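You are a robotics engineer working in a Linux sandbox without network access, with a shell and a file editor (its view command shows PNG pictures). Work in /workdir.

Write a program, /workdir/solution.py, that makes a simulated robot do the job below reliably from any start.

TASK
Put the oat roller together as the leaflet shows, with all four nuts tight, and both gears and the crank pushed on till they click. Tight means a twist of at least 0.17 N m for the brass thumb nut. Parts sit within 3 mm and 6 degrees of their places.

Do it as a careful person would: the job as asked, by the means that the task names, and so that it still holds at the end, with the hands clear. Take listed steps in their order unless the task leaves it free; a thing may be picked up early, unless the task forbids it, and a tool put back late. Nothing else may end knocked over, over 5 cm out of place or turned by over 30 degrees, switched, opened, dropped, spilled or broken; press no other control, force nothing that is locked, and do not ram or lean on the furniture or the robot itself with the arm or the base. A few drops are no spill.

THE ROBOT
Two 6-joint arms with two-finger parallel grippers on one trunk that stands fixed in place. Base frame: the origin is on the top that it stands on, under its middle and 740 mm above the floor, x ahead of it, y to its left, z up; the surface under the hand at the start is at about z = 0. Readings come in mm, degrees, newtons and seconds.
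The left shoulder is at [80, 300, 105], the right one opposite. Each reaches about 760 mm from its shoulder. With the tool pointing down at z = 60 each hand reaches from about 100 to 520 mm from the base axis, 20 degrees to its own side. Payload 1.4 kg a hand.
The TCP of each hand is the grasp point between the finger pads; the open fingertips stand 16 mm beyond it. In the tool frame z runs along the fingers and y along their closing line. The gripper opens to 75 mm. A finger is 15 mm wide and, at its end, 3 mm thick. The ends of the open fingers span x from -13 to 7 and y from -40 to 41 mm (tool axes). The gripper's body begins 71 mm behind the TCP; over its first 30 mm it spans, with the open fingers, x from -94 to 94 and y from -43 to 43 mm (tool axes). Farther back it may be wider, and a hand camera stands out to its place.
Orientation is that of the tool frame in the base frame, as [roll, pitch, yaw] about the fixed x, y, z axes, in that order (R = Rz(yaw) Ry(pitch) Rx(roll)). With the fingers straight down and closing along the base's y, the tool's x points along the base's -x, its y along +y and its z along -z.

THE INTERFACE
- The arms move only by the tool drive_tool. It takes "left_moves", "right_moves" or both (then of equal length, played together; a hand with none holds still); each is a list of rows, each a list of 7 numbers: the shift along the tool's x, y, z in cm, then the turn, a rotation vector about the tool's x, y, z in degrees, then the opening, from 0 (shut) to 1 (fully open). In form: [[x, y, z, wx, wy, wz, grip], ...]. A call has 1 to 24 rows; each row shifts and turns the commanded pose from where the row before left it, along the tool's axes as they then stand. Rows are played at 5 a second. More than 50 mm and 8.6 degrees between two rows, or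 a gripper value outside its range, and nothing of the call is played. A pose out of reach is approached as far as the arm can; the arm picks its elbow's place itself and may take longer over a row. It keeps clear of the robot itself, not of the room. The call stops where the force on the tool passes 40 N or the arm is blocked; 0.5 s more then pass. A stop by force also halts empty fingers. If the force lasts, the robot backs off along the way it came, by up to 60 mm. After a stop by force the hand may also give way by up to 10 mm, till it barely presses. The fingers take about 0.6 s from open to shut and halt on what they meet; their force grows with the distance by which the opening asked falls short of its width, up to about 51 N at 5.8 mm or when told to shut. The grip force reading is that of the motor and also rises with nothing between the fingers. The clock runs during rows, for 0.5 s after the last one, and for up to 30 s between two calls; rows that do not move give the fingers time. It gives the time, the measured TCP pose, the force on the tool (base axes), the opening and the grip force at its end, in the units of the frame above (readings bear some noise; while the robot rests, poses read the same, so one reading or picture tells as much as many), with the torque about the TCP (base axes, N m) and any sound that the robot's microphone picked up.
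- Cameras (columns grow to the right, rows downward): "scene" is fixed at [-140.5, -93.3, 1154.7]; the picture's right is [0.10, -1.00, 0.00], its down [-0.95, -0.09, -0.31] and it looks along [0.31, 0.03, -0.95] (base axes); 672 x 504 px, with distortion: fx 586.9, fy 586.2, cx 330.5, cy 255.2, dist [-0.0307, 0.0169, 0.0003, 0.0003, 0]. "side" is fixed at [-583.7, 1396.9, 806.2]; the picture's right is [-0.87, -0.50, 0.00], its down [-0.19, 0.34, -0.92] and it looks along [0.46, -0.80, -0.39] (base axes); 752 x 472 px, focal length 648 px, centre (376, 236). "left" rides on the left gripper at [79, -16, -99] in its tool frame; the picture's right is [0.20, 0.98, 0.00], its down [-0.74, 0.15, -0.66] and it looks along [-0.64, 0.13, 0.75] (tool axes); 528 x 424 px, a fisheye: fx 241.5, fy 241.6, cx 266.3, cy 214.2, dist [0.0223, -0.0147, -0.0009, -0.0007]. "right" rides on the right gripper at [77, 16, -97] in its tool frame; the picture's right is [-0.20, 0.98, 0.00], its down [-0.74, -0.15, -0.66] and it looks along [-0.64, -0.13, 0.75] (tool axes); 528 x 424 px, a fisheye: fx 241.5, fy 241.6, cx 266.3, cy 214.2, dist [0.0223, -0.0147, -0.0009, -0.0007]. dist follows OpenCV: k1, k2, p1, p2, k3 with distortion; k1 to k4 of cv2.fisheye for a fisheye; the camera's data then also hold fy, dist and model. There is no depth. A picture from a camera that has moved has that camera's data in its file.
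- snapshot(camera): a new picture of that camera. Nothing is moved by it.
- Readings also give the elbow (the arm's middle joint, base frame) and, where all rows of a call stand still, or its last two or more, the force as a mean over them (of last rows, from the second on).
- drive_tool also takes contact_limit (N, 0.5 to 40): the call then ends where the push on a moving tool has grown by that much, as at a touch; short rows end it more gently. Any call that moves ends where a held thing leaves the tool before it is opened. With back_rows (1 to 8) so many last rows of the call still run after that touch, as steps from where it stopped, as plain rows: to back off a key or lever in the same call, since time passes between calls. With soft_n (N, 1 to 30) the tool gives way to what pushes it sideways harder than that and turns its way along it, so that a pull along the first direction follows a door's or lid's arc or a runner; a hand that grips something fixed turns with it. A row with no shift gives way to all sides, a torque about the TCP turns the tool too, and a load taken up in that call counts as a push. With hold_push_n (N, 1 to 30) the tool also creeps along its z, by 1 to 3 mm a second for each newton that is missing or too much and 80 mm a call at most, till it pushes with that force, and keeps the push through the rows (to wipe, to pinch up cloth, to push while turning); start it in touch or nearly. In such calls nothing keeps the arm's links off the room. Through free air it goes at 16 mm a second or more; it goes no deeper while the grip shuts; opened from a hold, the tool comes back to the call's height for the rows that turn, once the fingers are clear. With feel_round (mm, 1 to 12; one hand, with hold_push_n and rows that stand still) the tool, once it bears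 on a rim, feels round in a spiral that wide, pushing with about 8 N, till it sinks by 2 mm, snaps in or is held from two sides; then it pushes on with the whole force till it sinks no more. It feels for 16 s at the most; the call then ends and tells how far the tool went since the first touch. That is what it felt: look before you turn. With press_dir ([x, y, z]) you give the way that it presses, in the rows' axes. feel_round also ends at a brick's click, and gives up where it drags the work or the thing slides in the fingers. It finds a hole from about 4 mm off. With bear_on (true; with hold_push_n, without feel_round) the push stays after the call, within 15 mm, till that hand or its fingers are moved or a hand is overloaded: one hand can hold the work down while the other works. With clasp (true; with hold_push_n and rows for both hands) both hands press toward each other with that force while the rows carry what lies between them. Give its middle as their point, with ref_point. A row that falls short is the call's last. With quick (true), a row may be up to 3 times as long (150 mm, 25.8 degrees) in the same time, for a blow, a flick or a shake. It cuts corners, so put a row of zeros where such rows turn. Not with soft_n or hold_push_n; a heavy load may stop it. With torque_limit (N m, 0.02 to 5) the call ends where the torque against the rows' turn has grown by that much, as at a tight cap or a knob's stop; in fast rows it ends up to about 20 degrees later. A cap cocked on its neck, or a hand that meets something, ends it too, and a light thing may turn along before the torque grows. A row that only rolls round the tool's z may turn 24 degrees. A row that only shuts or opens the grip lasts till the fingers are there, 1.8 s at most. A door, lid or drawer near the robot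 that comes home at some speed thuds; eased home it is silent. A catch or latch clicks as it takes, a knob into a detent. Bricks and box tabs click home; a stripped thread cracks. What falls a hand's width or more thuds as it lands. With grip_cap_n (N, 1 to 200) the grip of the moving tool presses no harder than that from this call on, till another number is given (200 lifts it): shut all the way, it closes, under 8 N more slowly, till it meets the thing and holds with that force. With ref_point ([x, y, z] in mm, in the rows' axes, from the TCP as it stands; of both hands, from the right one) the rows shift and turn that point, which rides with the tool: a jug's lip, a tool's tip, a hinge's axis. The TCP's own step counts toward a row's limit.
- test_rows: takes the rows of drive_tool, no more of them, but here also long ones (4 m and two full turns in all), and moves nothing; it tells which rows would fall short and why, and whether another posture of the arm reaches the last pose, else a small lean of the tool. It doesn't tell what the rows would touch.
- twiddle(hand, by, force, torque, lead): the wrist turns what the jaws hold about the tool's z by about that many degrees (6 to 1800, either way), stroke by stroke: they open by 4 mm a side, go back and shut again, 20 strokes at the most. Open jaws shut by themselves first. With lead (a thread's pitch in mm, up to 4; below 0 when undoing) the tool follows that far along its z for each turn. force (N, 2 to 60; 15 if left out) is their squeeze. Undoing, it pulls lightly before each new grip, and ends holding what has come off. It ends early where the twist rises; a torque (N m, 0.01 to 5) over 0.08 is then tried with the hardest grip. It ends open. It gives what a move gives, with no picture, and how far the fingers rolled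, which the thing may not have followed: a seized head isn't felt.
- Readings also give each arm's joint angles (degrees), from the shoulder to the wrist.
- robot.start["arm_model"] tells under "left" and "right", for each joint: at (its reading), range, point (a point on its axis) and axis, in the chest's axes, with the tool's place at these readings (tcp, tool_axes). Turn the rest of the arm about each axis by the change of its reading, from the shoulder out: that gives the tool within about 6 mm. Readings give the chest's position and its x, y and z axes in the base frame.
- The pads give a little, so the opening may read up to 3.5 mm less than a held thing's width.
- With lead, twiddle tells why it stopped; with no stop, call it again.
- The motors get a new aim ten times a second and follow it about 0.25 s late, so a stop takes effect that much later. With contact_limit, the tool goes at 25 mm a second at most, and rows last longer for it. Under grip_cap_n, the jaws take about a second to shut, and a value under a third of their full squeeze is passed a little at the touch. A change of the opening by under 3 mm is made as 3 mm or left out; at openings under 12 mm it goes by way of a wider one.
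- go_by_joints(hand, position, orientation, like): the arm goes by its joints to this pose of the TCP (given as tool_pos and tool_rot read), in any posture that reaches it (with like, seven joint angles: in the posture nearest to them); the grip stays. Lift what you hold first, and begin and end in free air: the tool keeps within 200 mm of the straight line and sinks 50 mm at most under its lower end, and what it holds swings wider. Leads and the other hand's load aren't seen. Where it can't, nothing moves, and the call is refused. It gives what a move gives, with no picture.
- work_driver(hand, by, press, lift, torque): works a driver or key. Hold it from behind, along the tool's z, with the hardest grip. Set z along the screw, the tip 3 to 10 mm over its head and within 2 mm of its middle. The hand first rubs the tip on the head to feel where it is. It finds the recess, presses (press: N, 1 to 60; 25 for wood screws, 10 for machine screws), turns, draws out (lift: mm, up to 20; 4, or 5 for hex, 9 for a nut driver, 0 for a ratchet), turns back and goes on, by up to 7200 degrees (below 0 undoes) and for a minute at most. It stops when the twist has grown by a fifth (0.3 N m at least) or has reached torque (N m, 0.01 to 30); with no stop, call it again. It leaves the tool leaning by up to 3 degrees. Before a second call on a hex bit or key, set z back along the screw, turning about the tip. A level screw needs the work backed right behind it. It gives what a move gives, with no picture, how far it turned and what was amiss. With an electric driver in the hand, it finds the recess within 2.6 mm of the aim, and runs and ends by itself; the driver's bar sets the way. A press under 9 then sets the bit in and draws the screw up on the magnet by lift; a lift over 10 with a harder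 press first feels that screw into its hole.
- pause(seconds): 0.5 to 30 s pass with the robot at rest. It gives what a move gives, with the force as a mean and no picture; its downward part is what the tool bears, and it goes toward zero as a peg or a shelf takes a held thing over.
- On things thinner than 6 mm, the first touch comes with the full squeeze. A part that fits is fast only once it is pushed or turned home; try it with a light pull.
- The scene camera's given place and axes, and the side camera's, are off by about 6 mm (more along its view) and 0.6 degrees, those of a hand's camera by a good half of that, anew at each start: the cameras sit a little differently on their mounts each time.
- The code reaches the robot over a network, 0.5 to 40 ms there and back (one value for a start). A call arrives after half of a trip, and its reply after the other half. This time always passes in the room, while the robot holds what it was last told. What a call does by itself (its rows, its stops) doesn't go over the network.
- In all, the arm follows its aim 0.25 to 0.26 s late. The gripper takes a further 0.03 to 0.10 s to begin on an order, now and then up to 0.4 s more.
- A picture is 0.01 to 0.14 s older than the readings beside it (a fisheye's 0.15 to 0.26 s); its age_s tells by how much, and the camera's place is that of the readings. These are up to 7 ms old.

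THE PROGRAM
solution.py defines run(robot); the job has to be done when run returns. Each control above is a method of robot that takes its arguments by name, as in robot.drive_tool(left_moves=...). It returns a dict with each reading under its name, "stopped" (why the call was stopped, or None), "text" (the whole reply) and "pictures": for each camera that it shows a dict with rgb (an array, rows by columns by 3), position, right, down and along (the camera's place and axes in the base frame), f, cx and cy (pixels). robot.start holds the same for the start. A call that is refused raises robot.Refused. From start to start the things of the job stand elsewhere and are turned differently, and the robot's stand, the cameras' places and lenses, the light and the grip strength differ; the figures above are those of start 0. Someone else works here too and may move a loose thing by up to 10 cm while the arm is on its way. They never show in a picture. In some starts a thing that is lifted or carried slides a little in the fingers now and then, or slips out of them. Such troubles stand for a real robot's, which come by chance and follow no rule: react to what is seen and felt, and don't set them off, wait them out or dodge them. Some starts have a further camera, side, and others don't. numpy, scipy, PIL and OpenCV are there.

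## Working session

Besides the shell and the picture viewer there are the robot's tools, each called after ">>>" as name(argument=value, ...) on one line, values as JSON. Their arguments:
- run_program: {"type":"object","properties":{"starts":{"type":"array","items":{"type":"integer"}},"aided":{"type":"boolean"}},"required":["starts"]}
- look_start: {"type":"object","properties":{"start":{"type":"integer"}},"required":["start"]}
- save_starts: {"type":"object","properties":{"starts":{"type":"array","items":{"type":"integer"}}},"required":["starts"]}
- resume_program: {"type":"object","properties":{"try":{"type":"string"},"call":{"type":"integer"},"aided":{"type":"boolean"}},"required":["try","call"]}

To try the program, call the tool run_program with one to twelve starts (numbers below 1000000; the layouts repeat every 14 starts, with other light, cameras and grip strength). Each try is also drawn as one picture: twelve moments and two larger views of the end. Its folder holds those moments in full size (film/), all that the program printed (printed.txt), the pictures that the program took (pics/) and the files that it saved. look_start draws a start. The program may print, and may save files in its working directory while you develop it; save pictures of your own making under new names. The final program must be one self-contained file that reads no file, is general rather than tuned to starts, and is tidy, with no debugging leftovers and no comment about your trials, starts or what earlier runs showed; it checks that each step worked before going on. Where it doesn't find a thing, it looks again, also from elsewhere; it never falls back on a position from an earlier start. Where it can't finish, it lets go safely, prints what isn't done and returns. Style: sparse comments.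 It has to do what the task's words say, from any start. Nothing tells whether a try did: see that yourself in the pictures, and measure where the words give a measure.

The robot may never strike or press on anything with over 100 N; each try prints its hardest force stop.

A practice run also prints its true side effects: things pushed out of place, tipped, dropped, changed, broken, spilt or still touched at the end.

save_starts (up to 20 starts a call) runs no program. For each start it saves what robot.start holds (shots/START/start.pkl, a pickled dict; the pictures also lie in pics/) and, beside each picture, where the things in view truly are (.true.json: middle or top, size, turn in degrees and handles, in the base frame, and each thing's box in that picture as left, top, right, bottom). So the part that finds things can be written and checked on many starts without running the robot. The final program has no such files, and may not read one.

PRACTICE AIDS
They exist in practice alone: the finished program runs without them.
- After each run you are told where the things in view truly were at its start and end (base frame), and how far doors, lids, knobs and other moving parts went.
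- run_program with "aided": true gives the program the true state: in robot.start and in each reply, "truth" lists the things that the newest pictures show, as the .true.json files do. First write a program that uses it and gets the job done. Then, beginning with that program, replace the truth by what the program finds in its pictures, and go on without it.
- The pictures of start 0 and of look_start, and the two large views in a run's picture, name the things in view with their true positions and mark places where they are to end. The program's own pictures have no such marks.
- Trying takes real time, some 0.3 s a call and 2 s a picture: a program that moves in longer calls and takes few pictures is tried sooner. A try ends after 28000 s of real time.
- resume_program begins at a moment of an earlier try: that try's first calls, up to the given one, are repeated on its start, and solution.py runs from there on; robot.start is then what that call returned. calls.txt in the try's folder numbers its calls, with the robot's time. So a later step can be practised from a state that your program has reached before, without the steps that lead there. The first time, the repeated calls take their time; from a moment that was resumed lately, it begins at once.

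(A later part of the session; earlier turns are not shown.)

```bash
cd /workdir; cat src/i_job.py src/j_move.py
```

```text
# ---------------------------------------------------------------- carrying things

TIP = np.array([0.0, 0.0, 15.5])
SEARCH = np.array([(0, 0), (1.2, 0), (-1.2, 0), (0, 0), (0, 1), (0, -1), (2.4, 0), (-2.4, 0), (1.4, 1.2), (-1.4, -1.2), (1.4, -1.2), (-1.4, 1.2)])


class Place:
    """Where a thing is to go: it comes in against `out` and first meets its seat `entry` before the goal.

    It is let go `short` of the goal, leaning aside by `lean`, and comes to rest within `play` of `home` from the goal."""

    def __init__(self, goal, entry=0.0, play=None, out=UP, lean=(0, 0, 0), home=(0, 0, 0), short=0.0, turns=None, push=0.0):
        self.out, self.lean, self.home = np.array([out, lean, home], float)
        self.goal, self.entry, self.play, self.short, self.turns, self.push = goal, entry, play, short, turns, push

    def on(self, T):
        place = copy(self)
        place.goal, place.out, place.lean, place.home = T @ self.goal, *(T[:3, :3] @ v for v in (self.out, self.lean, self.home))
        return place

    def left(self, T):
        return (T[:3, 3] - self.goal[:3, 3]) @ self.out

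    def at(self, distance, goal=None):
        return moved(self.goal if goal is None else goal, self.out * distance)

    def goals(self, kind):
        return self.goal @ (symmetries(kind) if self.turns is None else self.turns)

    def paths(self, G):
        free = moved(self.at(self.short, G), self.home)
        return np.stack([free, self.at(self.entry / 2, G), free @ shift(z=-18), free @ shift(z=-36), self.at(self.entry + 16, G)], -3)


def shaft_seat(y, x, end, rest, push, turns=None):
    return Place(shift(x, y, SHAFT_Z) @ rest, end - x, spread(0.6, (0.5, 0.5, 0.5)), (1, 0, 0), turns=turns, push=push)


SEATS = {
    'frame': [Place(shift(STUD_X, 0, PLATE), STUD_TOP - PLATE, spread((0.1, 0.1, 0.8), (0.8, 0.6, 0.1)), lean=(2, 0, 0)).on(rz(a))
              for a in (0, 180)],
    'box': [Place(shift(0, -2.2, PLATE), FRAME_TOP - PLATE, spread((0.1, 0.1, 1), (1, 1, 0.1)), lean=(0, 4.5, 0), home=(0, 3, 0), short=5.5)],
    'fluted roller': [Place(shift(0, -ROLLER_Y, SHAFT_Z), 21, spread((0.1, 0.2, 0.5), (0.7, 0.5, 0.2)))],
    'black roller': [Place(shift(0, ROLLER_Y, SHAFT_Z), 21, spread((0.1, 0.2, 0.5), (0.7, 0.5, 0.2)))],
    'bar': [Place(shift(a * STUD_X, 0, FRAME_TOP), STUD_TOP - FRAME_TOP, spread((0.2, 0.2, 0.7), (0.5, 0.5, 0.1)),
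                  lean=(min(0.5 * a, 0), 0, 0), short=5.5) for a in (-1, 1)],
    'nut': [Place(shift(*at, BAR_TOP), STUD_TOP - BAR_TOP, spread(0.3, (0.2, 0.2, 0.2)), short=6) for at in STUDS],
    'white gear': [shaft_seat(ROLLER_Y, 48, 60, ry(90), 16)],
    'brass gear': [shaft_seat(-ROLLER_Y, 48, 74, ry(90), 16)],
    'crank': [shaft_seat(-ROLLER_Y, 61, 74, np.eye(4), 8, rx(np.arange(-45, 46, 7.5)))],
    'hopper': [Place(shift(0, 0, BAR_TOP), 11, spread((0.2, 0.2, 1), (0.8, 0.8, 0.2)))],
    'lid': [Place(shift(0, 0, BAR_TOP + 70), 6, spread((0.2, 0.2, 1.5), (1.2, 1.2, 0.2)))]}


def pick_paths(G):
    return np.stack([G, G @ shift(z=-18), G @ shift(z=-42), moved(G, 22 * UP)], -3)


def slant(paths):
    """A cost for a tilted closing line; infinite where the hand would dip into the table."""
    low = apply(paths[:, 0], hand_shape(20, 1.0).hull)[..., 2].min(-1)
    return np.where(low > -4, 0.6 * paths[:, 0, 2, 1] ** 2, np.inf)


def wrench(arm, poses, force, slack=0.0):
    """A cost for what a push with the fingertips asks of the soft wrist."""
    torque = np.abs(arm.chain.effort(arm.joints_for(poses, False)[0], TIP, force)[..., 3:]).max(-1)
    return np.where(torque < 3 + slack / 5, torque ** 2 / 2, np.inf)


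def touches(spot, out, toward, azimuths, leans, opening=0):
    """Tool poses whose foremost fingertip corner touches a spot on a face that looks along `out`."""
    side = unit(np.cross(toward, out))
    frame = pose(np.array([np.cross(side, -out), side, -out]).T, spot)
    G = frame @ rz(np.array(azimuths, float))[:, None, None] @ ry(np.array(leans, float))[:, None] @ rz(np.arange(0, 360, 15.0))
    G, tips = G.reshape(-1, 4, 4), hand_shape(opening).hull
    tips = apply(G, tips[tips[:, 2] > 15]) - spot
    weight = np.exp(-(tips @ out))[..., None]
    contact = (tips * weight).sum(1) / weight.sum(1)
    return moved(G, -contact + (contact @ out - (tips @ out).min(1))[:, None] * out)


class Choices:
    """What each grip would cost one arm at one end of a carry; the exact cost is worked out on demand."""

    def __init__(self, room, grips, paths, spares, costs=0.0):
        self.room, self.grips, self.paths, self.spares, self.known = room, grips, paths, spares, {}
        self.costs = costs + slant(paths.reshape(-1, *paths.shape[2:])).reshape(paths.shape[:2])
        self.bound = (self.costs + strain(room.arm, paths, room.slack).max(-1)).min(1)

    def exact(self, i):
        """Cost, index of the path, and the room to leave beside each finger."""
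        if i not in self.known:
            for k, spare in enumerate(self.spares):
                cost, j = self.room.best(self.paths[i], self.costs[i], self.grips[i].opening(spare))
                self.known[i] = cost + k, j, spare
                if j is not None:
                    break
        return self.known[i]

    def some(self, count):
        """The cheaper of the ways that work."""
        order = [i for i in np.argsort(self.bound + [g.cost for g in self.grips]) if self.bound[i] < np.inf]
        return list(islice((Way(self, i) for i in order if self.exact(i)[0] < np.inf), count))


class Way:
    """How one arm uses one grip at one end of a carry."""

    def __init__(self, choices, i):
        self.arm, self.grip = choices.room.arm, choices.grips[i]
        cost, self.index, self.spare = choices.exact(i)
        self.cost, self.path, self.swept = cost + self.grip.cost, choices.paths[i][self.index], np.zeros((0, 4))

    @property
    def zone(self):
        """Spheres round the room that it needs."""
        arm, hand = self.arm, hand_shape(round(self.grip.opening(self.spare)), self.arm.chain.sign).balls
        C, r = arm_balls(arm, arm.joints_for(self.path[0], False)[0], False)
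        return np.vstack([np.c_[C, r], self.swept, *[placed(T, hand) for T in self.path]])


def placed(T, balls):
    return np.c_[apply(T, balls[:, :3]), balls[:, 3]]


def by_cost(ways):
    return sorted(ways, key=lambda way: way.cost)


def pick_choices(room, kind, T, grips):
    tools = np.array([g.tool for g in grips])[:, None]
    return Choices(room, grips, pick_paths(T @ symmetries(kind) @ tools), (6, 3))


def place_costs(arm, place, goals, G, slack=0.0):
    """What it costs to push a thing home with the tool at G, and to leave it swung away from its rest."""
    costs = wrench(arm, G, -place.push * place.out, slack) if place.push else 0.0
    return costs + 8 * (place.turns is not None) * (1 - goals[..., 2, 2])


def place_choices(room, kind, place, grips):
    goals = place.goals(kind)
    G = goals @ np.array([g.tool for g in grips])[:, None]
    return Choices(room, grips, place.paths(G), (3.5, 2), place_costs(room.arm, place, goals, G, room.slack))


def cheapest(first, second):
    """The way to pick whose grip serves both ends of a carry best, in a list that is empty if there is none."""
    own = np.array([g.cost for g in first.grips])
    bound, found = own + first.bound + second.bound, []
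    for i in np.argsort(bound):
        least = found[0].cost if found else np.inf
        if bound[i] >= least - 0.3:
            break
        cost = own[i] + second.exact(i)[0]
        if cost + first.bound[i] < least and cost + first.exact(i)[0] < least:
            found = [Way(first, i)]
            found[0].cost += second.exact(i)[0]
    return found


def overhang(arm, T):
    """How far the fingertips would reach into the table with the held thing at T."""
    low = apply(T @ inv(arm.held.rel), hand_shape(round(arm.opening)).hull)[:, 2].min()
    return np.clip(0.5 - low, 0, 10) * (arm.held.kind not in ROLLERS)


class Hands(Scout):
    """Picking up and putting down."""

    def grasp(self, thing, way):
        arm, grip, turn = way.arm, way.grip, symmetries(thing.kind)[way.index]
        tool, centre, self.tried = turn @ grip.tool, apply(turn, grip.centre), grip
        log('PICK', thing.kind, arm.side, np.round(thing.pose[:3, 3]), 'tool z', np.round((thing.pose @ tool)[:3, 2], 2), 'x', np.round((thing.pose @ tool)[:3, 0], 2), 'centre', grip.centre, 'cost', round(grip.cost, 2), round(way.cost, 2), way.spare)  #D
        self.go(arm, arm.joints_for(thing.pose @ tool @ shift(z=-42))[0], grip.opening(way.spare))
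        self.world.loosen(thing, spread((0, 0, thing.turn_shows), (1, 1, 0)), flat_axes(thing))
        self.sight(arm, thing)
        arm.line(thing.pose @ tool @ shift(z=-18))
        self.sight(arm, thing)
        arm.line(thing.pose @ tool, 8)
        arm.settle(thing.pose @ tool, apply(inv(tool), centre), within=0.6)
        arm.hold = Grip(tool, centre, grip.width, grip.cost)

    def pick(self, thing, way):
        self.grasp(thing, way)
        arm, grip, tool, centre = way.arm, way.grip, way.arm.hold.tool, way.arm.hold.centre
        arm.hold.origin, arm.hold.match = arm.pose, thing.match or 0
        if thing.outline[:, 2].min() < 14:
            thing.stood = thing.pose
        self.world.hand_over(thing, arm)
        arm.fingers(0)
        log('closed', arm.opening, 'for', grip.width, 'rel', np.round(twist_of(inv(tool) @ inv(thing.rel)) * [57.3, 57.3, 57.3, 1, 1, 1], 1))  #D
        if not max(grip.width - 4.5, 0.8) < arm.opening < grip.width + 2.5:
            self.let_go(arm, max(grip.opening(way.spare), arm.opening + 6), None)
            thing.lost = True
            raise Trouble('the grip on the %s failed' % thing.kind)
        axes = pose(tool[:3, :3], centre)
        self.world.loosen(thing, spread((1.5, 0.5, 1.5), (0.4, 1.5, 0.4)), axes)
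        self.world.pin(thing, inv(tool), spread((0.5, 20, 0.5), (20, 0.2, 20)), axes)
        arm.load = WEIGHT.get(thing.kind, 0.3)
        arm.line(moved(arm.pose, 22 * UP), 8, rest=2)
        self.check_hold(arm, 1.0)

    def check_hold(self, arm, slip):
        """Sees how the held thing lies in the fingers now; True if it has slid."""
        thing, sd = arm.held, spread((0.4, 1.5, 0.8), (1, 0.1, 1))
        before, axes = thing.rel, pose(inv(thing.rel)[:3, :3], arm.hold.centre)
        self.world.loosen(thing, slip * sd, axes)
        arm.look()
        swung = sd * (1, 8, 1, 1, 1, 1)
        self.world.widen(arm, arm.view, thing, (swung, 4 * sd, 8 * sd), axes, np.clip(arm.hold.match - 0.14, 0.42, 0.62))
        arm.hold.match = max(arm.hold.match, thing.match or 0)
        log('in hand', np.round(twist_of(inv(arm.hold.tool) @ inv(thing.rel)) * [57.3, 57.3, 57.3, 1, 1, 1], 1), thing.match, 'F', arm.force, arm.torque)  #D
        return max(gap(before @ axes, thing.rel @ axes)) > 3.5

    def let_go(self, arm, opening, parent):
        thing = arm.held
        self.world.hand_over(thing, parent)
        arm.load, arm.push, arm.target = 0.0, None, arm.q
        arm.play([arm.chain.forward(arm.q)] * 3, [arm.grip, opening, opening])
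        self.world.loosen(thing, spread(0.7, 0.7))
        arm.retreat()

    def carry(self, arm, place):
        """Brings the held thing to just before its place; returns the goal chosen and the room beside the fingers."""
        thing, arm.place = arm.held, place
        for _ in range(3):
            grip = Grip(inv(thing.rel), arm.hold.centre, arm.hold.width, 0)
            cost, j, spare = place_choices(Room(arm, alone=True, slack=2.5), thing.kind, place, [grip]).exact(0)
            if j is None:
                raise Trouble('the %s cannot be put in place as it is held' % thing.kind)
            turn = inv(place.goal) @ place.goals(thing.kind)[j]
            log('CARRY', thing.kind, round(cost, 1), 'tool z', np.round((place.goal @ turn @ grip.tool)[:3, 2], 2))  #D
            self.go(arm, arm.joints_for(place.at(place.entry + 16) @ turn @ grip.tool)[0])
            if not self.check_hold(arm, 1.5):
                break
        return turn, spare

    def set_down(self, arm, T):
        thing, place = arm.held, Place(moved(T, overhang(arm, T) * UP), 8 * (arm.held.kind in ROLLERS))
        turn, spare = self.carry(arm, place)
        arm.line(place.at(5) @ turn @ inv(thing.rel))
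        arm.line(place.at(-1.5) @ turn @ inv(thing.rel), 3, trust=0)
        self.let_go(arm, arm.hold.opening(spare), None)
        self.world.put_on_table(thing, T if thing.kind in ROLLERS else T @ turn, 2, 3)
        if thing.dropped:
            self.refind(thing)
        else:
            self.sight(arm, thing)

    def insert(self, arm, locate):
        """Feeds the held thing a little way into the place that `locate` gives from what is known."""
        thing = arm.held
        turn, spare = self.carry(arm, locate())
        for offset in SEARCH:
            for _ in range(2):
                place = locate()
                T = place.at(place.entry + 3) @ turn @ inv(thing.rel)
                arm.line(T, 6)
                self.check_hold(arm, 0.3)
                place = locate()
                if gap(T @ thing.rel, place.at(place.entry + 3) @ turn)[0] < 1.5:
                    break
            across = unit(np.cross(place.out, thing.middle - arm.camera[:3, 3]))
            T = moved(place.at(place.entry + 2.5), offset @ np.array([np.cross(across, place.out), across])) @ turn @ inv(thing.rel)
            arm.line(T)
            arm.settle(T, thing.rel[:3, 3], place.out)
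            before, depth = arm.force, 8.5 if place.push else min(5.0, place.entry - place.short - 1.5 * bool(place.short))
            arm.line(moved(T, -place.out * (2.5 + depth)), 1.5, trust=0, contact_limit=14)
            left, resisted = place.left(thing.pose), (arm.force - before) @ place.out > 5
            log('bite', offset, 'left', round(left, 1), 'of', place.entry, 'F', arm.force - before, arm.torque, 'off', self.off(thing, place, turn), arm.stopped)  #D
            if left < place.entry - 5.7 or (not place.push and not resisted and left < place.entry - depth + 1.9):
                return turn, spare
            arm.line(T, 3, trust=0)
        raise Trouble('the %s does not go in' % thing.kind)

    def slide(self, arm, place, turn, end, lean=0.0, within=1.6, tries=7):
        """Slides the held thing on until it is `end` from its goal, freeing it where it catches; True if it got there."""
        thing, left = arm.held, None
        side = unit(np.cross(place.out, (0.1, 1, 0.1)))
        for k in range(tries):
            wander = lean + 1.2 * min(k, 1) * rotvec(2.4 * k * place.out) @ side
            tool = moved(place.goal, wander) @ turn @ inv(thing.rel)
            if k:
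                arm.line(place.at(min(left + 2.5, place.entry - 2), tool), 3, trust=0)
            arm.line(place.at(end - 1.5, tool), 5, trust=0, contact_limit=6 + arm.load + 1.5 * k)
            if k % 3 == 2:
                self.check_hold(arm, 0.7)
            left = place.left(thing.pose)
< truncated lines 293-369 >
...mum(np.maximum(low - value, value - high), 0)


def reach_of(arm, P):
    return np.linalg.norm(P[..., :2] - arm.chain.foot[:2], axis=-1)


def finger_spots(thing, outward):
    """Where a fingertip may draw a thing in: hooked over its far top edge, or pressed on its top."""
    P = apply(thing.pose, thing.shape.skin[0])
    centre = P.mean(0)
    P = P[np.abs((P - centre) @ np.cross(UP, outward)) < 5]
    along, top = (P - centre) @ outward, P[:, 2].max()
    spots = [(along[P[:, 2] > top - 2.5].max() + 6, top - 1.6)]
    spots += [(s, P[np.abs(along - s) < 3, 2].max()) for s in (0, -8, -24, -40) if np.any(np.abs(along - s) < 3)]
    return [np.r_[(centre + s * outward)[:2], z] for s, z in spots]


def uprightness(kind, T):
    return 1.0 if kind not in TUMBLES else max(T[2, :3] @ guise.rest[2, :3] for guise in guises(kind))


def has_toppled(thing):
    return thing.on_table and uprightness(thing.kind, thing.pose) < 0.9


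def leanings(guise):
    """A rest, and poses tipped from it by so little that a thing let go there falls into it."""
    P, centre, found = apply(guise.rest, guise.shape.hull), apply(guise.rest, guise.shape.centre), [guise.rest]
    for (share, height), side in product(((0.3, 2.5), (0.55, 2.5), (0.55, 6)), rz(np.arange(0, 90 if len(guise.yaws) == 1 else 360, 90.0))):
        limit = np.degrees(np.arctan2(((P[P[:, 2] < 0.5] - centre) @ side[:3, 0]).max(), centre[2]))
        T = side @ ry(share * limit) @ inv(side) @ guise.rest
        T = moved(T, (height - apply(T, guise.shape.hull)[:, 2].min()) * UP)
        found += [T] * int(limit > 15 and apply(T, guise.shape.centre)[2] < centre[2] + 15 + height)
    return found


def held_way(arm, rel):
    return SimpleNamespace(arm=arm, grip=Grip(inv(rel), arm.hold.centre, arm.hold.width, 0), cost=0)


class Mover(Hands):
    def pick_ways(self, thing, skip=(), grips=None):
        grips = grips or grips_of(thing.kind, has_toppled(thing))
        return by_cost(way for arm in self.arms for way in pick_choices(Room(arm, skip, alone=True), thing.kind, thing.pose, grips).some(8))

    def place_ways(self, thing, places, skip=()):
        rooms = [Room(arm, (thing, *skip), alone=True) for arm in self.arms]
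        return by_cost(way for room, place in product(rooms, places)
                       for way in place_choices(room, thing.kind, place, grips_for(thing)).some(max(3, 8 // len(places))))

    def carry_ways(self, things, places, skip=(), extra=()):
        """Ways to take one of some like things straight to one of the places."""
        kind, ways = things[0].kind, []
        for arm in self.arms:
            room = Room(arm, skip, alone=True)
            ends = [place_choices(Room(arm, skip, extra, True), kind, place, grips_of(kind)) for place in places]
            for thing in things:
                first = pick_choices(room, kind, thing.pose, grips_of(kind))
                for k, second in enumerate(ends):
                    for way in cheapest(first, second):
                        way.thing, way.place = thing, k
                        ways.append(way)
        return by_cost(ways)

    def inside_table(self, P):
        """How far places lie within the part of the table that things stood on."""
        return -(P[:, :2] @ self.table[:, :2].T + self.table[:, 2]).max(1)

    def stops(self, thing, zone, lying):
        """Clear places for a thing that is to lie in some way, and what each costs."""
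        space = floor_map(Room(self.arms[0], (thing,), alone=True).points, [*self.reserved, *zone])
        spots = np.array(list(product(range(-20, 660, 24), range(-720, 721, 24), [0])), float)
        spots = spots[(self.inside_table(spots) > 0.5 * thing.shape.radius) & (space(spots) > 20)]
        spins = rz(np.arange(0, 360 / len(symmetries(thing.kind)) if abs(lying[2, 2]) > 0.9 and thing.kind not in ROLLERS else 360, 20.0))
        lying = moved(lying, -apply(lying, thing.shape.middle) * [1, 1, 0])
        stops = (moved(np.tile(np.eye(4), (len(spots), 1, 1)), spots)[:, None] @ spins @ lying).reshape(-1, 4, 4)
        room = (space(apply(stops, thing.shape.balls[:, :3])) - thing.shape.balls[:, 3]).min(1)
        stops, room = (x[room > (22 if thing.kind in ROLLERS else 10)] for x in (stops, room))
        awkward = [np.minimum(beyond(reach_of(arm, stops[:, :3, 3]), 230, 500) / 100, 1.5) for arm in self.arms]
        by_trunk = beyond(np.linalg.norm(stops[:, :2, 3] + (30, 0), axis=1), 200, np.inf) / 50
        return stops, 25 / np.minimum(room, 60) + np.min(awkward, 0) + 0.4 * np.max(awkward, 0) + by_trunk

    def best_stop(self, thing, givers, takers=(), zone=(), rest=None):
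        """A place where one of the giving ways can leave a thing for one of the taking ways: (giver, pose), or None."""
        kind, legs = thing.kind, [leg for leg in (givers, takers) if leg]
        if rest is None:
            rest = shift(z=15.5) if kind in ROLLERS else thing.pose if thing.parent is None and thing.on_table else thing.stood
        stops, cost = self.stops(thing, zone, rest)
        poses = stops[:, None] @ symmetries(kind)[::3 if kind in ROUND else 36 if kind in ROLLERS else 1]

        def bound(way):
            G = poses @ way.grip.tool
            level = slant(G.reshape(-1, 1, 4, 4)).reshape(G.shape[:2])
            return (level + np.maximum(strain(way.arm, G), strain(way.arm, G @ shift(z=-42)))).min(1)

        def exact(leg, way, T):
            if leg is givers:
                return place_choices(rooms[way.arm], kind, Place(T), [way.grip]).exact(0)[0]
            return pick_choices(Room(way.arm, (thing,), [(thing.shape, T)], True), kind, T, [way.grip]).exact(0)[0]

        rooms = {arm: Room(arm, (thing,), alone=True) for arm in self.arms}
        tables, best = [np.array([way.cost + bound(way) for way in leg]) for leg in legs] if len(stops) else [], (np.inf, None)
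        for tries in range(200 if tables else 0):
            total = cost + sum(table.min(0) for table in tables)
            s = total.argmin()
            if total[s] + 0.3 + tries / 20 >= best[0]:
                break
            near, found = np.linalg.norm(stops[:, :2, 3] - stops[s, :2, 3], axis=1) < 40, cost[s]
            chosen = [table[:, s].argmin() for table in tables]
            for leg, table, i in zip(legs, tables, chosen):
                true = leg[i].cost + exact(leg, leg[i], stops[s])
                table[i, near] += np.clip(true - table[i, s], 0, 1.5)
                found += true
            cost[s] += 1
            if found < best[0]:
                best = found, (givers[chosen[0]], stops[s])
        return best[1]

    def relay(self, thing, givers, takers=(), zone=(), rest=None):
        found = self.best_stop(thing, givers, takers, zone, rest)
        log('RELAY', thing.kind, np.round(thing.middle), len(givers), len(takers), found and np.round(found[1][:2, 3]))  #D
        if found:
            self.pick(thing, found[0])
            self.set_down(found[0].arm, found[1])
        return bool(found)

    def put_aside(self, thing, zone=(), busy=()):
        if not self.relay(thing, self.lay_hold(thing, busy), (), zone):
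            raise Trouble('there is no room for the %s' % thing.kind)

    def let_swing(self, arm):
        """Lifts a heavy thing that is held by its edge until it hangs free, and sees how far it has swung."""
        thing, held = arm.held, inv(arm.hold.tool)
        axes = pose(arm.hold.tool[:3, :3], arm.hold.centre - (0, 0, 3))
        arm.follow([Room(arm).raised(arm.target, 70, 0)], 5)
        guesses = held @ axes @ ry(np.arange(-130, 131, 10.0)) @ inv(axes)
        lowest = apply(arm.pose @ guesses, thing.shape.centre)[:, 2].argmin()
        guesses = guesses[max(min(lowest - 1, 13), 0):max(lowest + 1, 13) + 1]
        self.world.try_starts(arm, View(arm.picture()), thing, guesses, spread((1.5, 5, 1.5), (2.5, 0.3, 2.5)), axes)
        arm.hold.match = thing.match or 0
        log('swung', np.round(twist_of(inv(arm.hold.tool) @ inv(thing.rel)) * [57.3, 57.3, 57.3, 1, 1, 1], 1), np.round(-thing.pose[2, :3], 2))  #D

    def right(self, thing):
        """Turns a toppled thing one side nearer to upright, or else lays it where that can be done; False if neither can."""
        kind, plan, wanted = thing.kind, None, []
        better = [guise for guise in guises(kind) + fallen_guises(kind) if uprightness(kind, guise.rest) > uprightness(kind, thing.pose) + 0.3]
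        rests = [T for guise in sorted(better, key=lambda g: -uprightness(kind, g.rest)) for T in leanings(guise)]
        at_hand = [g for g in grips_of(kind, True) if over_table(kind, thing.pose, g)]
        for rest in rests:
            grips = [g for g in at_hand if over_table(kind, rest, g)]
            givers, wanted = self.pick_ways(thing, (), grips) if grips else [], wanted + [g for g in grips if g not in wanted]
            plan = self.best_stop(thing, givers, rest=rest) if givers else None
            if plan:
                break
        log('RIGHT', kind, np.round(thing.middle), np.round(-thing.pose[2, :3], 2), len(at_hand), len(wanted), plan and np.round(-plan[1][2, :3], 2))  #D
        takers = [SimpleNamespace(arm=arm, grip=grip, cost=k / 20) for arm in self.arms for k, grip in enumerate(wanted[:24])]
        plan = plan or self.best_stop(thing, self.lay_hold(thing), takers)
        if not plan:
            return False
        (way, stop), arm = plan, plan[0].arm
        self.pick(thing, way)
        if kind == 'frame':
            self.let_swing(arm)
        if gap(inv(arm.hold.tool), thing.rel)[1] > 4:
            plans = (self.best_stop(thing, [held_way(arm, thing.rel)], rest=rest) for rest in rests)
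            stop = next(filter(None, plans), plan)[1]
        thing.dropped = True
        self.set_down(arm, stop)
        return True

    def make_way(self, plan, busy):
        """Puts aside the loose thing that is most in the way of a plan; False if the plan fails even without them all."""
        others = [t for t in self.loose() if t not in busy]
        ways = plan(others) if others and len(busy) < 4 else []
        if not ways:
            return False
        zone = ways[0].zone

        def distance(thing):
            balls = placed(thing.pose, thing.shape.balls)
            return (cdist(balls[:, :3], zone[:, :3]) - balls[:, 3:] - zone[:, 3]).min()

        blocker = min(others, key=distance)
        log('MAKE WAY', blocker.kind, distance(blocker), [t.kind for t in busy])  #D
        self.put_aside(blocker, zone[zone[:, 2] - zone[:, 3] < 2 * blocker.middle[2] + 10][:, [0, 1, 3]], busy)
        return True

    def lay_hold(self, thing, busy=(), grips=None):
        """Ways to pick a thing up, once others are out of the way and it has been drawn within reach."""
        busy, failed = (*busy, thing), 0
        for _ in range(12):
            ways = self.pick_ways(thing, (), grips)
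            if ways:
                return ways
            if not self.make_way(lambda skip: self.pick_ways(thing, skip, grips), busy):
                ways = self.draw_ways(thing)
                if ways:
                    failed += not self.draw(thing, ways[failed // 2 % len(ways)], min(5 + 2.5 * failed, 10))
                elif not self.make_way(lambda skip: self.draw_ways(thing, skip), busy):
                    break
        raise Trouble('the %s cannot be reached' % thing.kind)

    def draw_ways(self, thing, skip=()):
        """For each spot of a far thing, the best way to draw it nearer with a fingertip."""
        arm = min(self.arms, key=lambda a: reach_of(a, thing.middle))
        room, balls = Room(arm, (thing, *skip), alone=True), placed(thing.pose, thing.shape.balls)
        space, radial = floor_map(room.points), unit((thing.middle - arm.chain.foot) * [1, 1, 0])
        skin, wanted = apply(thing.pose, thing.shape.skin[0][::3]), np.clip(reach_of(arm, thing.middle) - 615, 35, 70)
        found = {}
        for angle, length in product((0, 15, -15, 30, -30, 45, -45), (wanted, 30) if reach_of(arm, thing.middle) > 560 and thing.on_table else ()):
            outward = apply(rz(angle), radial)
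            steps = np.outer(np.linspace(0, -length, 5), outward)
            gaps = space(skin + steps[:, None]).min(1)
            if gaps[1:].min() < min(gaps[0], 8):
                continue
            for k, spot in enumerate(finger_spots(thing, outward)):
                own = k / 2 + (angle / 30) ** 2 + (wanted - length) / 25 + 10 / min(gaps[-1] + 3, 30)
                if k in found and found[k].cost < own + 1:
                    continue
                G = touches(spot, UP, radial, (-12, 0, 12), range(34, 76, 3), 13)
                G = G[apply(G, hand_shape(13, arm.chain.sign).hull)[..., 2].min(-1) > 3]
                paths = np.stack([moved(G, 2.5 * UP), moved(G, 16 * UP), moved(G, 2.5 * UP + steps[-1])], 1)
                for way in Choices(room, [Grip(np.eye(4), spot, 0, own)], paths[None], (0,)).some(1) if len(G) else []:
                    way.step, way.swept = steps[-1], np.vstack([balls + [*step, 0] for step in steps])
                    found[k] = min(way, found.get(k, way), key=lambda w: w.cost)
        return by_cost(found.values())

    def draw(self, thing, way, force):
        """Draws a thing along the table with a fingertip; True if it followed."""
        arm, G = way.arm, moved(way.path[0], -2.5 * UP)
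        point, start, offset = apply(inv(G), way.grip.centre), thing.middle, moved(G, -thing.middle)
        log('DRAW', thing.kind, np.round(thing.middle), round(reach_of(arm, thing.middle)), np.round(G[:3, :3].T, 2).tolist(), way.grip.centre - start, way.step, round(way.cost, 1), force)  #D
        self.go(arm, arm.joints_for(moved(G, 28 * UP + 40 * unit(way.step)))[0], 13)
        self.world.loosen(thing, spread((0, 0, thing.turn_shows), (1, 1, 0)), flat_axes(thing))
        self.sight(arm, thing)
        arm.line(moved(offset, thing.middle + 16 * UP + 12 * unit(way.step)))
        self.sight(arm, thing)
        G, start, push = moved(offset, thing.middle), thing.middle, (point, -force * UP)
        arm.line(moved(G, 5 * UP), 5)
        log('over', apply(arm.pose, point) - apply(G, point), arm.force, arm.q, arm.stopped)  #D
        arm.line(G, 3, trust=0, push=push)
        log('pressed', apply(arm.pose, point) - apply(G, point), arm.force, arm.stopped)  #D
        arm.line(moved(G, way.step), 8, trust=0, push=push)
        log('drawn', apply(arm.pose, point) - apply(G, point), arm.force, arm.stopped)  #D
        arm.line(moved(G, way.step + 25 * UP), 8, trust=0)
        view, T = View(arm.picture()), thing.pose
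        for share in (0.9, 0.5, 0):
            self.world.put_on_table(thing, moved(T, share * way.step), 8, 10)
            arm.look(view)
            if (thing.match or 0) > 0.45:
                log('after', thing.middle - start, thing.match)  #D
                return np.linalg.norm(thing.middle - start) > 12
        self.refind(thing)
        return np.linalg.norm(thing.middle - start) > 12
```

```bash
cd /workdir; cat src/k_haul.py
```

```text
# ---------------------------------------------------------------- bringing the base to where it can be worked on

SWING = 170.0
XS, YS, YAWS = np.arange(-40, 810, 10.0), np.arange(-760, 770, 10.0), np.arange(0, 360, 6.0)
RELAY_COST = 1.5
AWKWARD = ('box', *CLICKING)


def spin(v, angle):
    c, s = np.cos(angle), np.sin(angle)
    return np.stack([c * v[..., 0] - s * v[..., 1], s * v[..., 0] + c * v[..., 1]], -1)


def trail(stud, step, pieces=4):
    """How the base (x, y, yaw in radians, from where it stood) swings behind a stud that is drawn along a step."""
    states, yaw = [], np.zeros(stud.shape[:-1])
    for k in range(pieces):
        lever = unit(spin(stud, yaw))
        yaw = yaw + (lever[..., 0] * step[..., 1] - lever[..., 1] * step[..., 0]) / pieces / SWING
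        states.append(np.concatenate([stud + step * (k + 1) / pieces - spin(stud, yaw), yaw[..., None]], -1))
    return np.stack(states, -2)


STROKES = np.array([(stud, length * spin(unit(stud), np.radians(angle))) for stud in STUDS
                    for angle in range(-100, 101, 25) for length in (45, 80, 120)])
TRAILS = trail(STROKES[:, 0], STROKES[:, 1])


def flat_pose(state):
    return moved(rz(np.degrees(state[..., 2])), state * [1, 1, 0])


def flat_state(T):
    return np.r_[T[:2, 3], np.radians(yaw_of(T))]


def onward(state, move):
    return np.concatenate([state[..., :2] + spin(move, state[..., 2]), state[..., 2:] + move[..., 2:]], -1)


def cell(state):
    return (np.round(np.degrees(state[..., 2]) / 6).astype(int) % len(YAWS),
            *(np.clip(np.round((state[..., k] - ticks[0]) / 10).astype(int), 0, len(ticks) - 1) for k, ticks in enumerate((XS, YS))))


def contacts(outlines, margin):
    """For each yaw and place of the base, one bit for each outline that it comes near."""
    ring = margin * spin(np.array([1.0, 0]), np.arange(8) * np.pi / 4)
    plate = (np.array(list(product((-85, 85), (-72, 72))))[:, None] + ring).reshape(-1, 2)
    bits = np.zeros((len(YAWS), len(XS), len(YS)), np.int32)
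    for k, outline in enumerate(outlines):
        outline = outline[ConvexHull(outline[:, :2]).vertices, :2] - (XS[0], YS[0])
        for layer, yaw in zip(bits, np.radians(YAWS)):
            P = np.round(1.6 * (outline[:, None] + spin(plate, yaw)).reshape(-1, 2)[:, ::-1]).astype(np.int32)
            layer |= cv2.fillConvexPoly(np.zeros_like(layer), cv2.convexHull(P), 1 << k, shift=4)
    return bits


def earlier(kind):
    return list(SEATS)[:list(SEATS).index(kind)]


def kit_of(kinds, T=np.eye(4)):
    return [(shape_of('base'), T)] + [(shape_of(kind), T @ seat.goal) for kind in kinds for seat in SEATS[kind]]


class Hauler(Mover):
    def seat_table(self, arm, kind):
        """The cost of seating a part, by the base's distance from an arm and its turn."""
        place, goals = SEATS[kind][0], SEATS[kind][0].goals(kind)[::2]
        kit = np.vstack([apply(T, shape.skin[0]) for shape, T in kit_of(earlier(kind))])
        kit = kit[np.linalg.norm(kit - apply(place.goal, shape_of(kind).middle), axis=1) < 140]
        bases = np.array([shift(*arm.chain.foot[:2]) @ shift(r) for r in range(180, 661, 20)])[:, None] @ rz(np.arange(0, 360, 10.0))
        table, there = np.full(bases.shape[:2], 9.0), SimpleNamespace(push=place.push, out=bases[..., :3, :3] @ place.out, turns=place.turns)
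        for grip, goal in product(grips_for(*self.world.of(kind)), goals):
            G, hand = goal @ grip.tool, hand_shape(round(grip.opening(2)), arm.chain.sign)
            path = place.paths(G)
            if G[2, 2] < -0.15 and all(hand_room(hand, T, kit) > 2 for T in path):
                cost = grip.cost + 0.6 * G[2, 1] ** 2 + strain(arm, bases[..., None, :, :] @ path[[0, 3, 4]]).max(-1)
                np.minimum(table, cost + place_costs(arm, there, goal, bases @ G), out=table)
        return table + 0.3 * beyond(table, 0, 3) ** 2 + 0.3 * maximum_filter(table, 3, mode=('nearest', 'wrap'))

    def awkwardness(self):
        """For each yaw and place of the base, what it would cost to put the kit together there."""
        yaw, P, parts = np.radians(YAWS)[:, None, None], np.dstack(np.meshgrid(XS, YS, indexing='ij')), np.inf
        for arm in self.arms:
            d, r = P - arm.chain.foot[:2], reach_of(arm, P)
            turned = np.degrees(yaw - np.arctan2(d[..., 1], d[..., 0])) % 360
            at = np.clip(np.round((r - 180) / 20).astype(int), 0, 24), np.round(turned / 10).astype(int) % 36
            tables = [self.seat_table(arm, kind) for kind in AWKWARD]
            parts = np.minimum(parts, np.float32([table[at] + beyond(r, 320, 470) / 30 for table in tables]))
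        cost = 0.6 * parts.sum(0)
        cost += (beyond(np.min([reach_of(arm, P) for arm in self.arms], 0), 0, 440) / 25) ** 2
        cost += (beyond(np.linalg.norm(P, axis=-1), 255, np.inf) / 25) ** 2
        tall = floor_map(apply(self.world.of('leaflet')[0].pose, shape_of('leaflet').skin[0]), [(*a.chain.foot[:2], 52) for a in self.arms])
        for ahead, room in ((0, 175), (150, 110), (220, 110)):
            cost += np.minimum((beyond(tall(P + spin(np.array([ahead, 0]), yaw)), room, np.inf) / 20) ** 2, 9)
        for thing in self.loose():
            cost += 0.6 * np.all([(reach_of(arm, thing.middle) > 640) | (reach_of(arm, P) > 520) for arm in self.arms], 0)
            arm = min(self.arms, key=lambda a: reach_of(a, thing.middle))
            if reach_of(arm, thing.middle) > 560 or thing.kind in ROLLERS:
                lane = floor_map(np.linspace(arm.chain.foot, thing.middle, 200))
                cost += np.minimum((beyond(lane(P), 150, np.inf) / 40) ** 2, 3) * (reach_of(arm, thing.middle) > 480)
        for corner, side in product(product((-85, 85), (-72, 72)), self.table):
            cost[P @ side[:2] + spin(np.array(corner), yaw) @ side[:2] + side[2] > 25] = np.inf
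        return cost

    def hindrance(self, state):
        """How much harder than is usual the awkward parts would be to fit, with the base at a state."""
        T, skip, total = flat_pose(state), [self.base] + self.loose(), 0
        for kind in ('black roller', *AWKWARD):
            rooms, grips = [Room(arm, skip, kit_of(earlier(kind), T), True, -1.0) for arm in self.arms], grips_for(*self.world.of(kind))
            costs = sorted(way.cost for room in rooms for way in place_choices(room, kind, SEATS[kind][0].on(T), grips).some(4))
            total += beyond(np.mean((costs + [9, 7])[:2]), 0, 4.5 if kind in CLICKING else 3)
            log('HINDRANCE', kind, state * [1, 1, 57.3], np.round(costs[:3], 1))  #D
        return total

    def settled_route(self, awkward, stuck, barred):
        """A route for the base whose end has been tried out in detail; what is learnt goes into `awkward`."""
        for _ in range(12):
            route = self.base_route(awkward, stuck, barred)
            end = route[1][-1]
            if self.tried_ends[cell(end)]:
                break
            extra, turn = self.hindrance(end), (YAWS - np.degrees(end[2]) + 180) % 360 - 180
            apart = np.sqrt((turn[:, None, None] / 14) ** 2 + ((XS[:, None] - end[0]) / 45) ** 2 + ((YS - end[1]) / 45) ** 2)
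            awkward += extra * np.exp(-apart ** 2)
            self.tried_ends |= apart < 0.3
            if extra < 0.6:
                break
        return route

    def base_route(self, awkward, stuck, barred):
        """The cheapest strokes for the base, the states that it passes, and the things that must make way."""
        free = [t for t in self.loose() if t.kind not in ROLLERS and t not in stuck and min(reach_of(a, t.middle) for a in self.arms) < 640]
        fixed = [t.outline for t in self.world.known if t not in free and t is not self.base]
        fixed += [*np.split(FOOT_PLATES, 2), np.array(list(product((-100, 45), (-45, 45))))]
        blocked = (contacts(fixed, 8) > 0) | (awkward == np.inf)
        touched, crowded = (contacts([t.outline for t in free], margin) for margin in (6, 26))
        finish = awkward + 1.5 * (contacts(fixed, 26) > 0)
        hope = np.where(blocked, np.inf, finish).astype(np.float32)
        for _, (axis, step) in product(range(36), enumerate((0.13, 0.07, 0.07))):
            np.minimum(hope, np.minimum(np.roll(hope, 1, axis), np.roll(hope, -1, axis)) + np.float32(step), out=hope)
        start = flat_state(self.base.pose)
        states, cost, bits, strokes = start[None], np.zeros(1), np.zeros(1, np.int32), np.zeros((1, 0), int)
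        best = np.inf, [], 0
        for depth in range(12):
            last = bits | crowded[cell(states)] * bool(depth)
            total = cost + RELAY_COST * np.bitwise_count(last) + np.minimum(finish[cell(states)], 1e4)
            if total.min() < best[0]:
                best = total.min(), strokes[total.argmin()], last[total.argmin()]
            passed = onward(states[:, None, None], TRAILS)
            ends = [states[:, None, :2] + spin(v, states[:, None, 2]) for v in (STROKES[:, 0], STROKES.sum(1))]
            effort = np.min([sum((beyond(reach_of(arm, end), 230, 520) / 70) ** 2 for end in ends) for arm in self.arms], 0)
            allowed = (effort < 9) & ~blocked[cell(passed)].any(-1)
            if not depth:
                allowed[0, barred] = False
            i, k = np.nonzero(allowed)
            states, cost, strokes = passed[i, k, -1], cost[i] + 1 + effort[i, k], np.c_[strokes[i], k]
            bits = bits[i] | np.bitwise_or.reduce(touched[cell(passed[i, k])], -1)
            order = np.argsort(cost + RELAY_COST * np.bitwise_count(bits) + hope[cell(states)])
            order = order[np.sort(np.unique(np.ravel_multi_index([c[order] // 2 for c in cell(states)], hope.shape), return_index=True)[1])][:2500]
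            states, cost, bits, strokes = states[order], cost[order], bits[order], strokes[order]
            if not len(order) or cost.min() + hope.min() > best[0]:
                break
        passed = [start]
        for k in best[1]:
            passed += list(onward(passed[-1], TRAILS[k]))
        log('ROUTE', round(best[0], 1), list(best[1]), 'from', start * [1, 1, 57.3], 'to', passed[-1] * [1, 1, 57.3], round(finish[cell(passed[-1])], 1), round(hope.min(), 1), [t.kind for k, t in enumerate(free) if best[2] >> k & 1])  #D
        return list(best[1]), passed, [t for k, t in enumerate(free) if best[2] >> k & 1]

    def reserve(self, states):
        end = flat_pose(states[-1])
        self.reserved = [(*apply(flat_pose(state), (x, y, 0))[:2], 52) for state in states for x, y in product((-52, 0, 52), (-38, 38))]
        self.reserved += [(*apply(end, (x, 0, 0))[:2], r) for x, r in ((0, 135), (130, 55), (190, 55))]

    def haul_ways(self, stroke):
        base, (stud, step) = self.base, STROKES[stroke]
        grips = [g for g in grips_of('base') if np.allclose(g.centre[:2], stud)]
        force, ways = base.pose[:3, :3] @ np.r_[3.5 * unit(step), 10], []
        for arm in self.arms:
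            ends = []
            for T in (base.pose, base.pose @ flat_pose(TRAILS[stroke, -1])):
                room, G = Room(arm, (base,), [(base.shape, T)], True), T @ np.array([g.tool for g in grips])[:, None]
                stretched = beyond(arm.joints_for(G, False)[0][..., 2], 72, np.inf) / 6
                ends.append(Choices(room, grips, pick_paths(G), (6, 4), wrench(arm, G, force) + stretched))
            ways += cheapest(*ends)
        return by_cost(ways)

    def haul(self, stroke, way):
        """Takes most of the base's weight at one stud and draws it along the table; True if it followed."""
        base, arm, (stud, step) = self.base, way.arm, STROKES[stroke]
        self.grasp(base, way)
        arm.fingers(0)
        if not 1.5 < arm.opening < 8:
            raise Trouble('the grip on a stud failed')
        B, point, tool = base.pose, apply(inv(arm.hold.tool), arm.hold.centre), inv(base.pose) @ arm.pose
        start, push = apply(arm.pose, point), (point, B[:3, :3] @ np.r_[5 * unit(step), 19])
        way_points = moved(B @ flat_pose(TRAILS[stroke]) @ tool, 4 * UP)
        if arm.line(moved(B @ tool, 4 * UP), 3, trust=0, push=push):
            log('lift', arm.opening, apply(arm.pose, point) - start, arm.force, arm.torque, round(gap(arm.pose, B @ tool)[1], 1))  #D
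            arm.follow(arm.joints_for(way_points)[0], 2 if reach_of(arm, start) > 540 else 7, trust=0, push=push)
        log('hauled', arm.opening, apply(arm.pose, point) - apply(way_points[-1], point), arm.force, arm.torque, round(gap(arm.pose, way_points[-1])[1], 1), arm.stopped)  #D
        T = B @ flat_pose(trail(stud, ((apply(arm.pose, point) - start) @ B[:3, :3])[:2])[-1])
        self.world.put(base, T, None, spread((0.05, 0.05, 2 + np.linalg.norm(step) / 20), (2, 2, 0.1)), shift(*stud))
        arm.line(T @ tool, 3, trust=0)
        arm.fingers(arm.hold.opening(way.spare))
        arm.resync()
        arm.retreat(42)
        self.sight(arm, base)
        log('after', flat_state(T) * [1, 1, 57.3], flat_state(base.pose) * [1, 1, 57.3], base.match, 'planned', flat_state(B @ flat_pose(TRAILS[stroke, -1])) * [1, 1, 57.3], 'stud', stud, 'step', step)  #D
        return np.linalg.norm(apply(base.pose, arm.hold.centre) - start) > 14

    def bring_base(self):
        awkward, stuck, barred, hauls = self.awkwardness(), [], [], 0
        self.tried_ends = np.zeros(awkward.shape, bool)
        for _ in range(36):
            in_the_way = []
            try:
                self.review()
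                strokes, states, in_the_way = self.settled_route(awkward, stuck, barred)
                if not strokes or hauls > 13:
                    break
                self.reserve(states)
                if in_the_way:
                    in_the_way.sort(key=lambda t: np.linalg.norm(t.middle - self.base.middle))
                    self.put_aside(in_the_way[0])
                    continue
                barred.append(strokes[0])
                for way in self.haul_ways(strokes[0])[:1]:
                    barred, hauls = [] if self.haul(strokes[0], way) else barred, hauls + 1
            except Trouble as trouble:
                stuck += [t for t in in_the_way[:1] if not t.lost]
                self.recover(trouble)
        self.reserve([flat_state(self.base.pose)])

    def recover(self, trouble):
        """Frees the hands after a step went wrong."""
        log('TROUBLE', repr(trouble), traceback.format_exc() if not isinstance(trouble, Trouble) else '')  #D
        print('Trying again:', trouble)
        if self.tried:
            self.tried.cost, self.tried = self.tried.cost + 0.8, None
        for arm in self.arms:
            arm.resync()
            if arm.held:
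                self.put_back(arm)
            elif arm.pose[2, 3] < 230:
                if arm.grip < arm.opening - 1:
                    arm.fingers(arm.opening + 10)
                arm.retreat(30)

    def put_back(self, arm):
        thing, place = arm.held, arm.place
        if place and place.left(thing.pose) < place.entry + 8 and gap(place.at(place.left(thing.pose)), thing.pose)[0] < 12:
            arm.line(place.at(place.entry + 16 - place.left(thing.pose), arm.pose), 4, trust=0)
        self.check_hold(arm, 2)
        way = held_way(arm, inv(moved(thing.stood, overhang(arm, thing.stood) * UP) @ inv(thing.rel)) @ thing.stood)
        if place_choices(Room(arm, alone=True, slack=2.5), thing.kind, Place(thing.stood), [way.grip]).some(1):
            return self.set_down(arm, thing.stood)
        found = self.best_stop(thing, [way])
        if not found:
            raise Trouble('there is no room for the %s' % thing.kind)
        self.set_down(arm, found[1])
```

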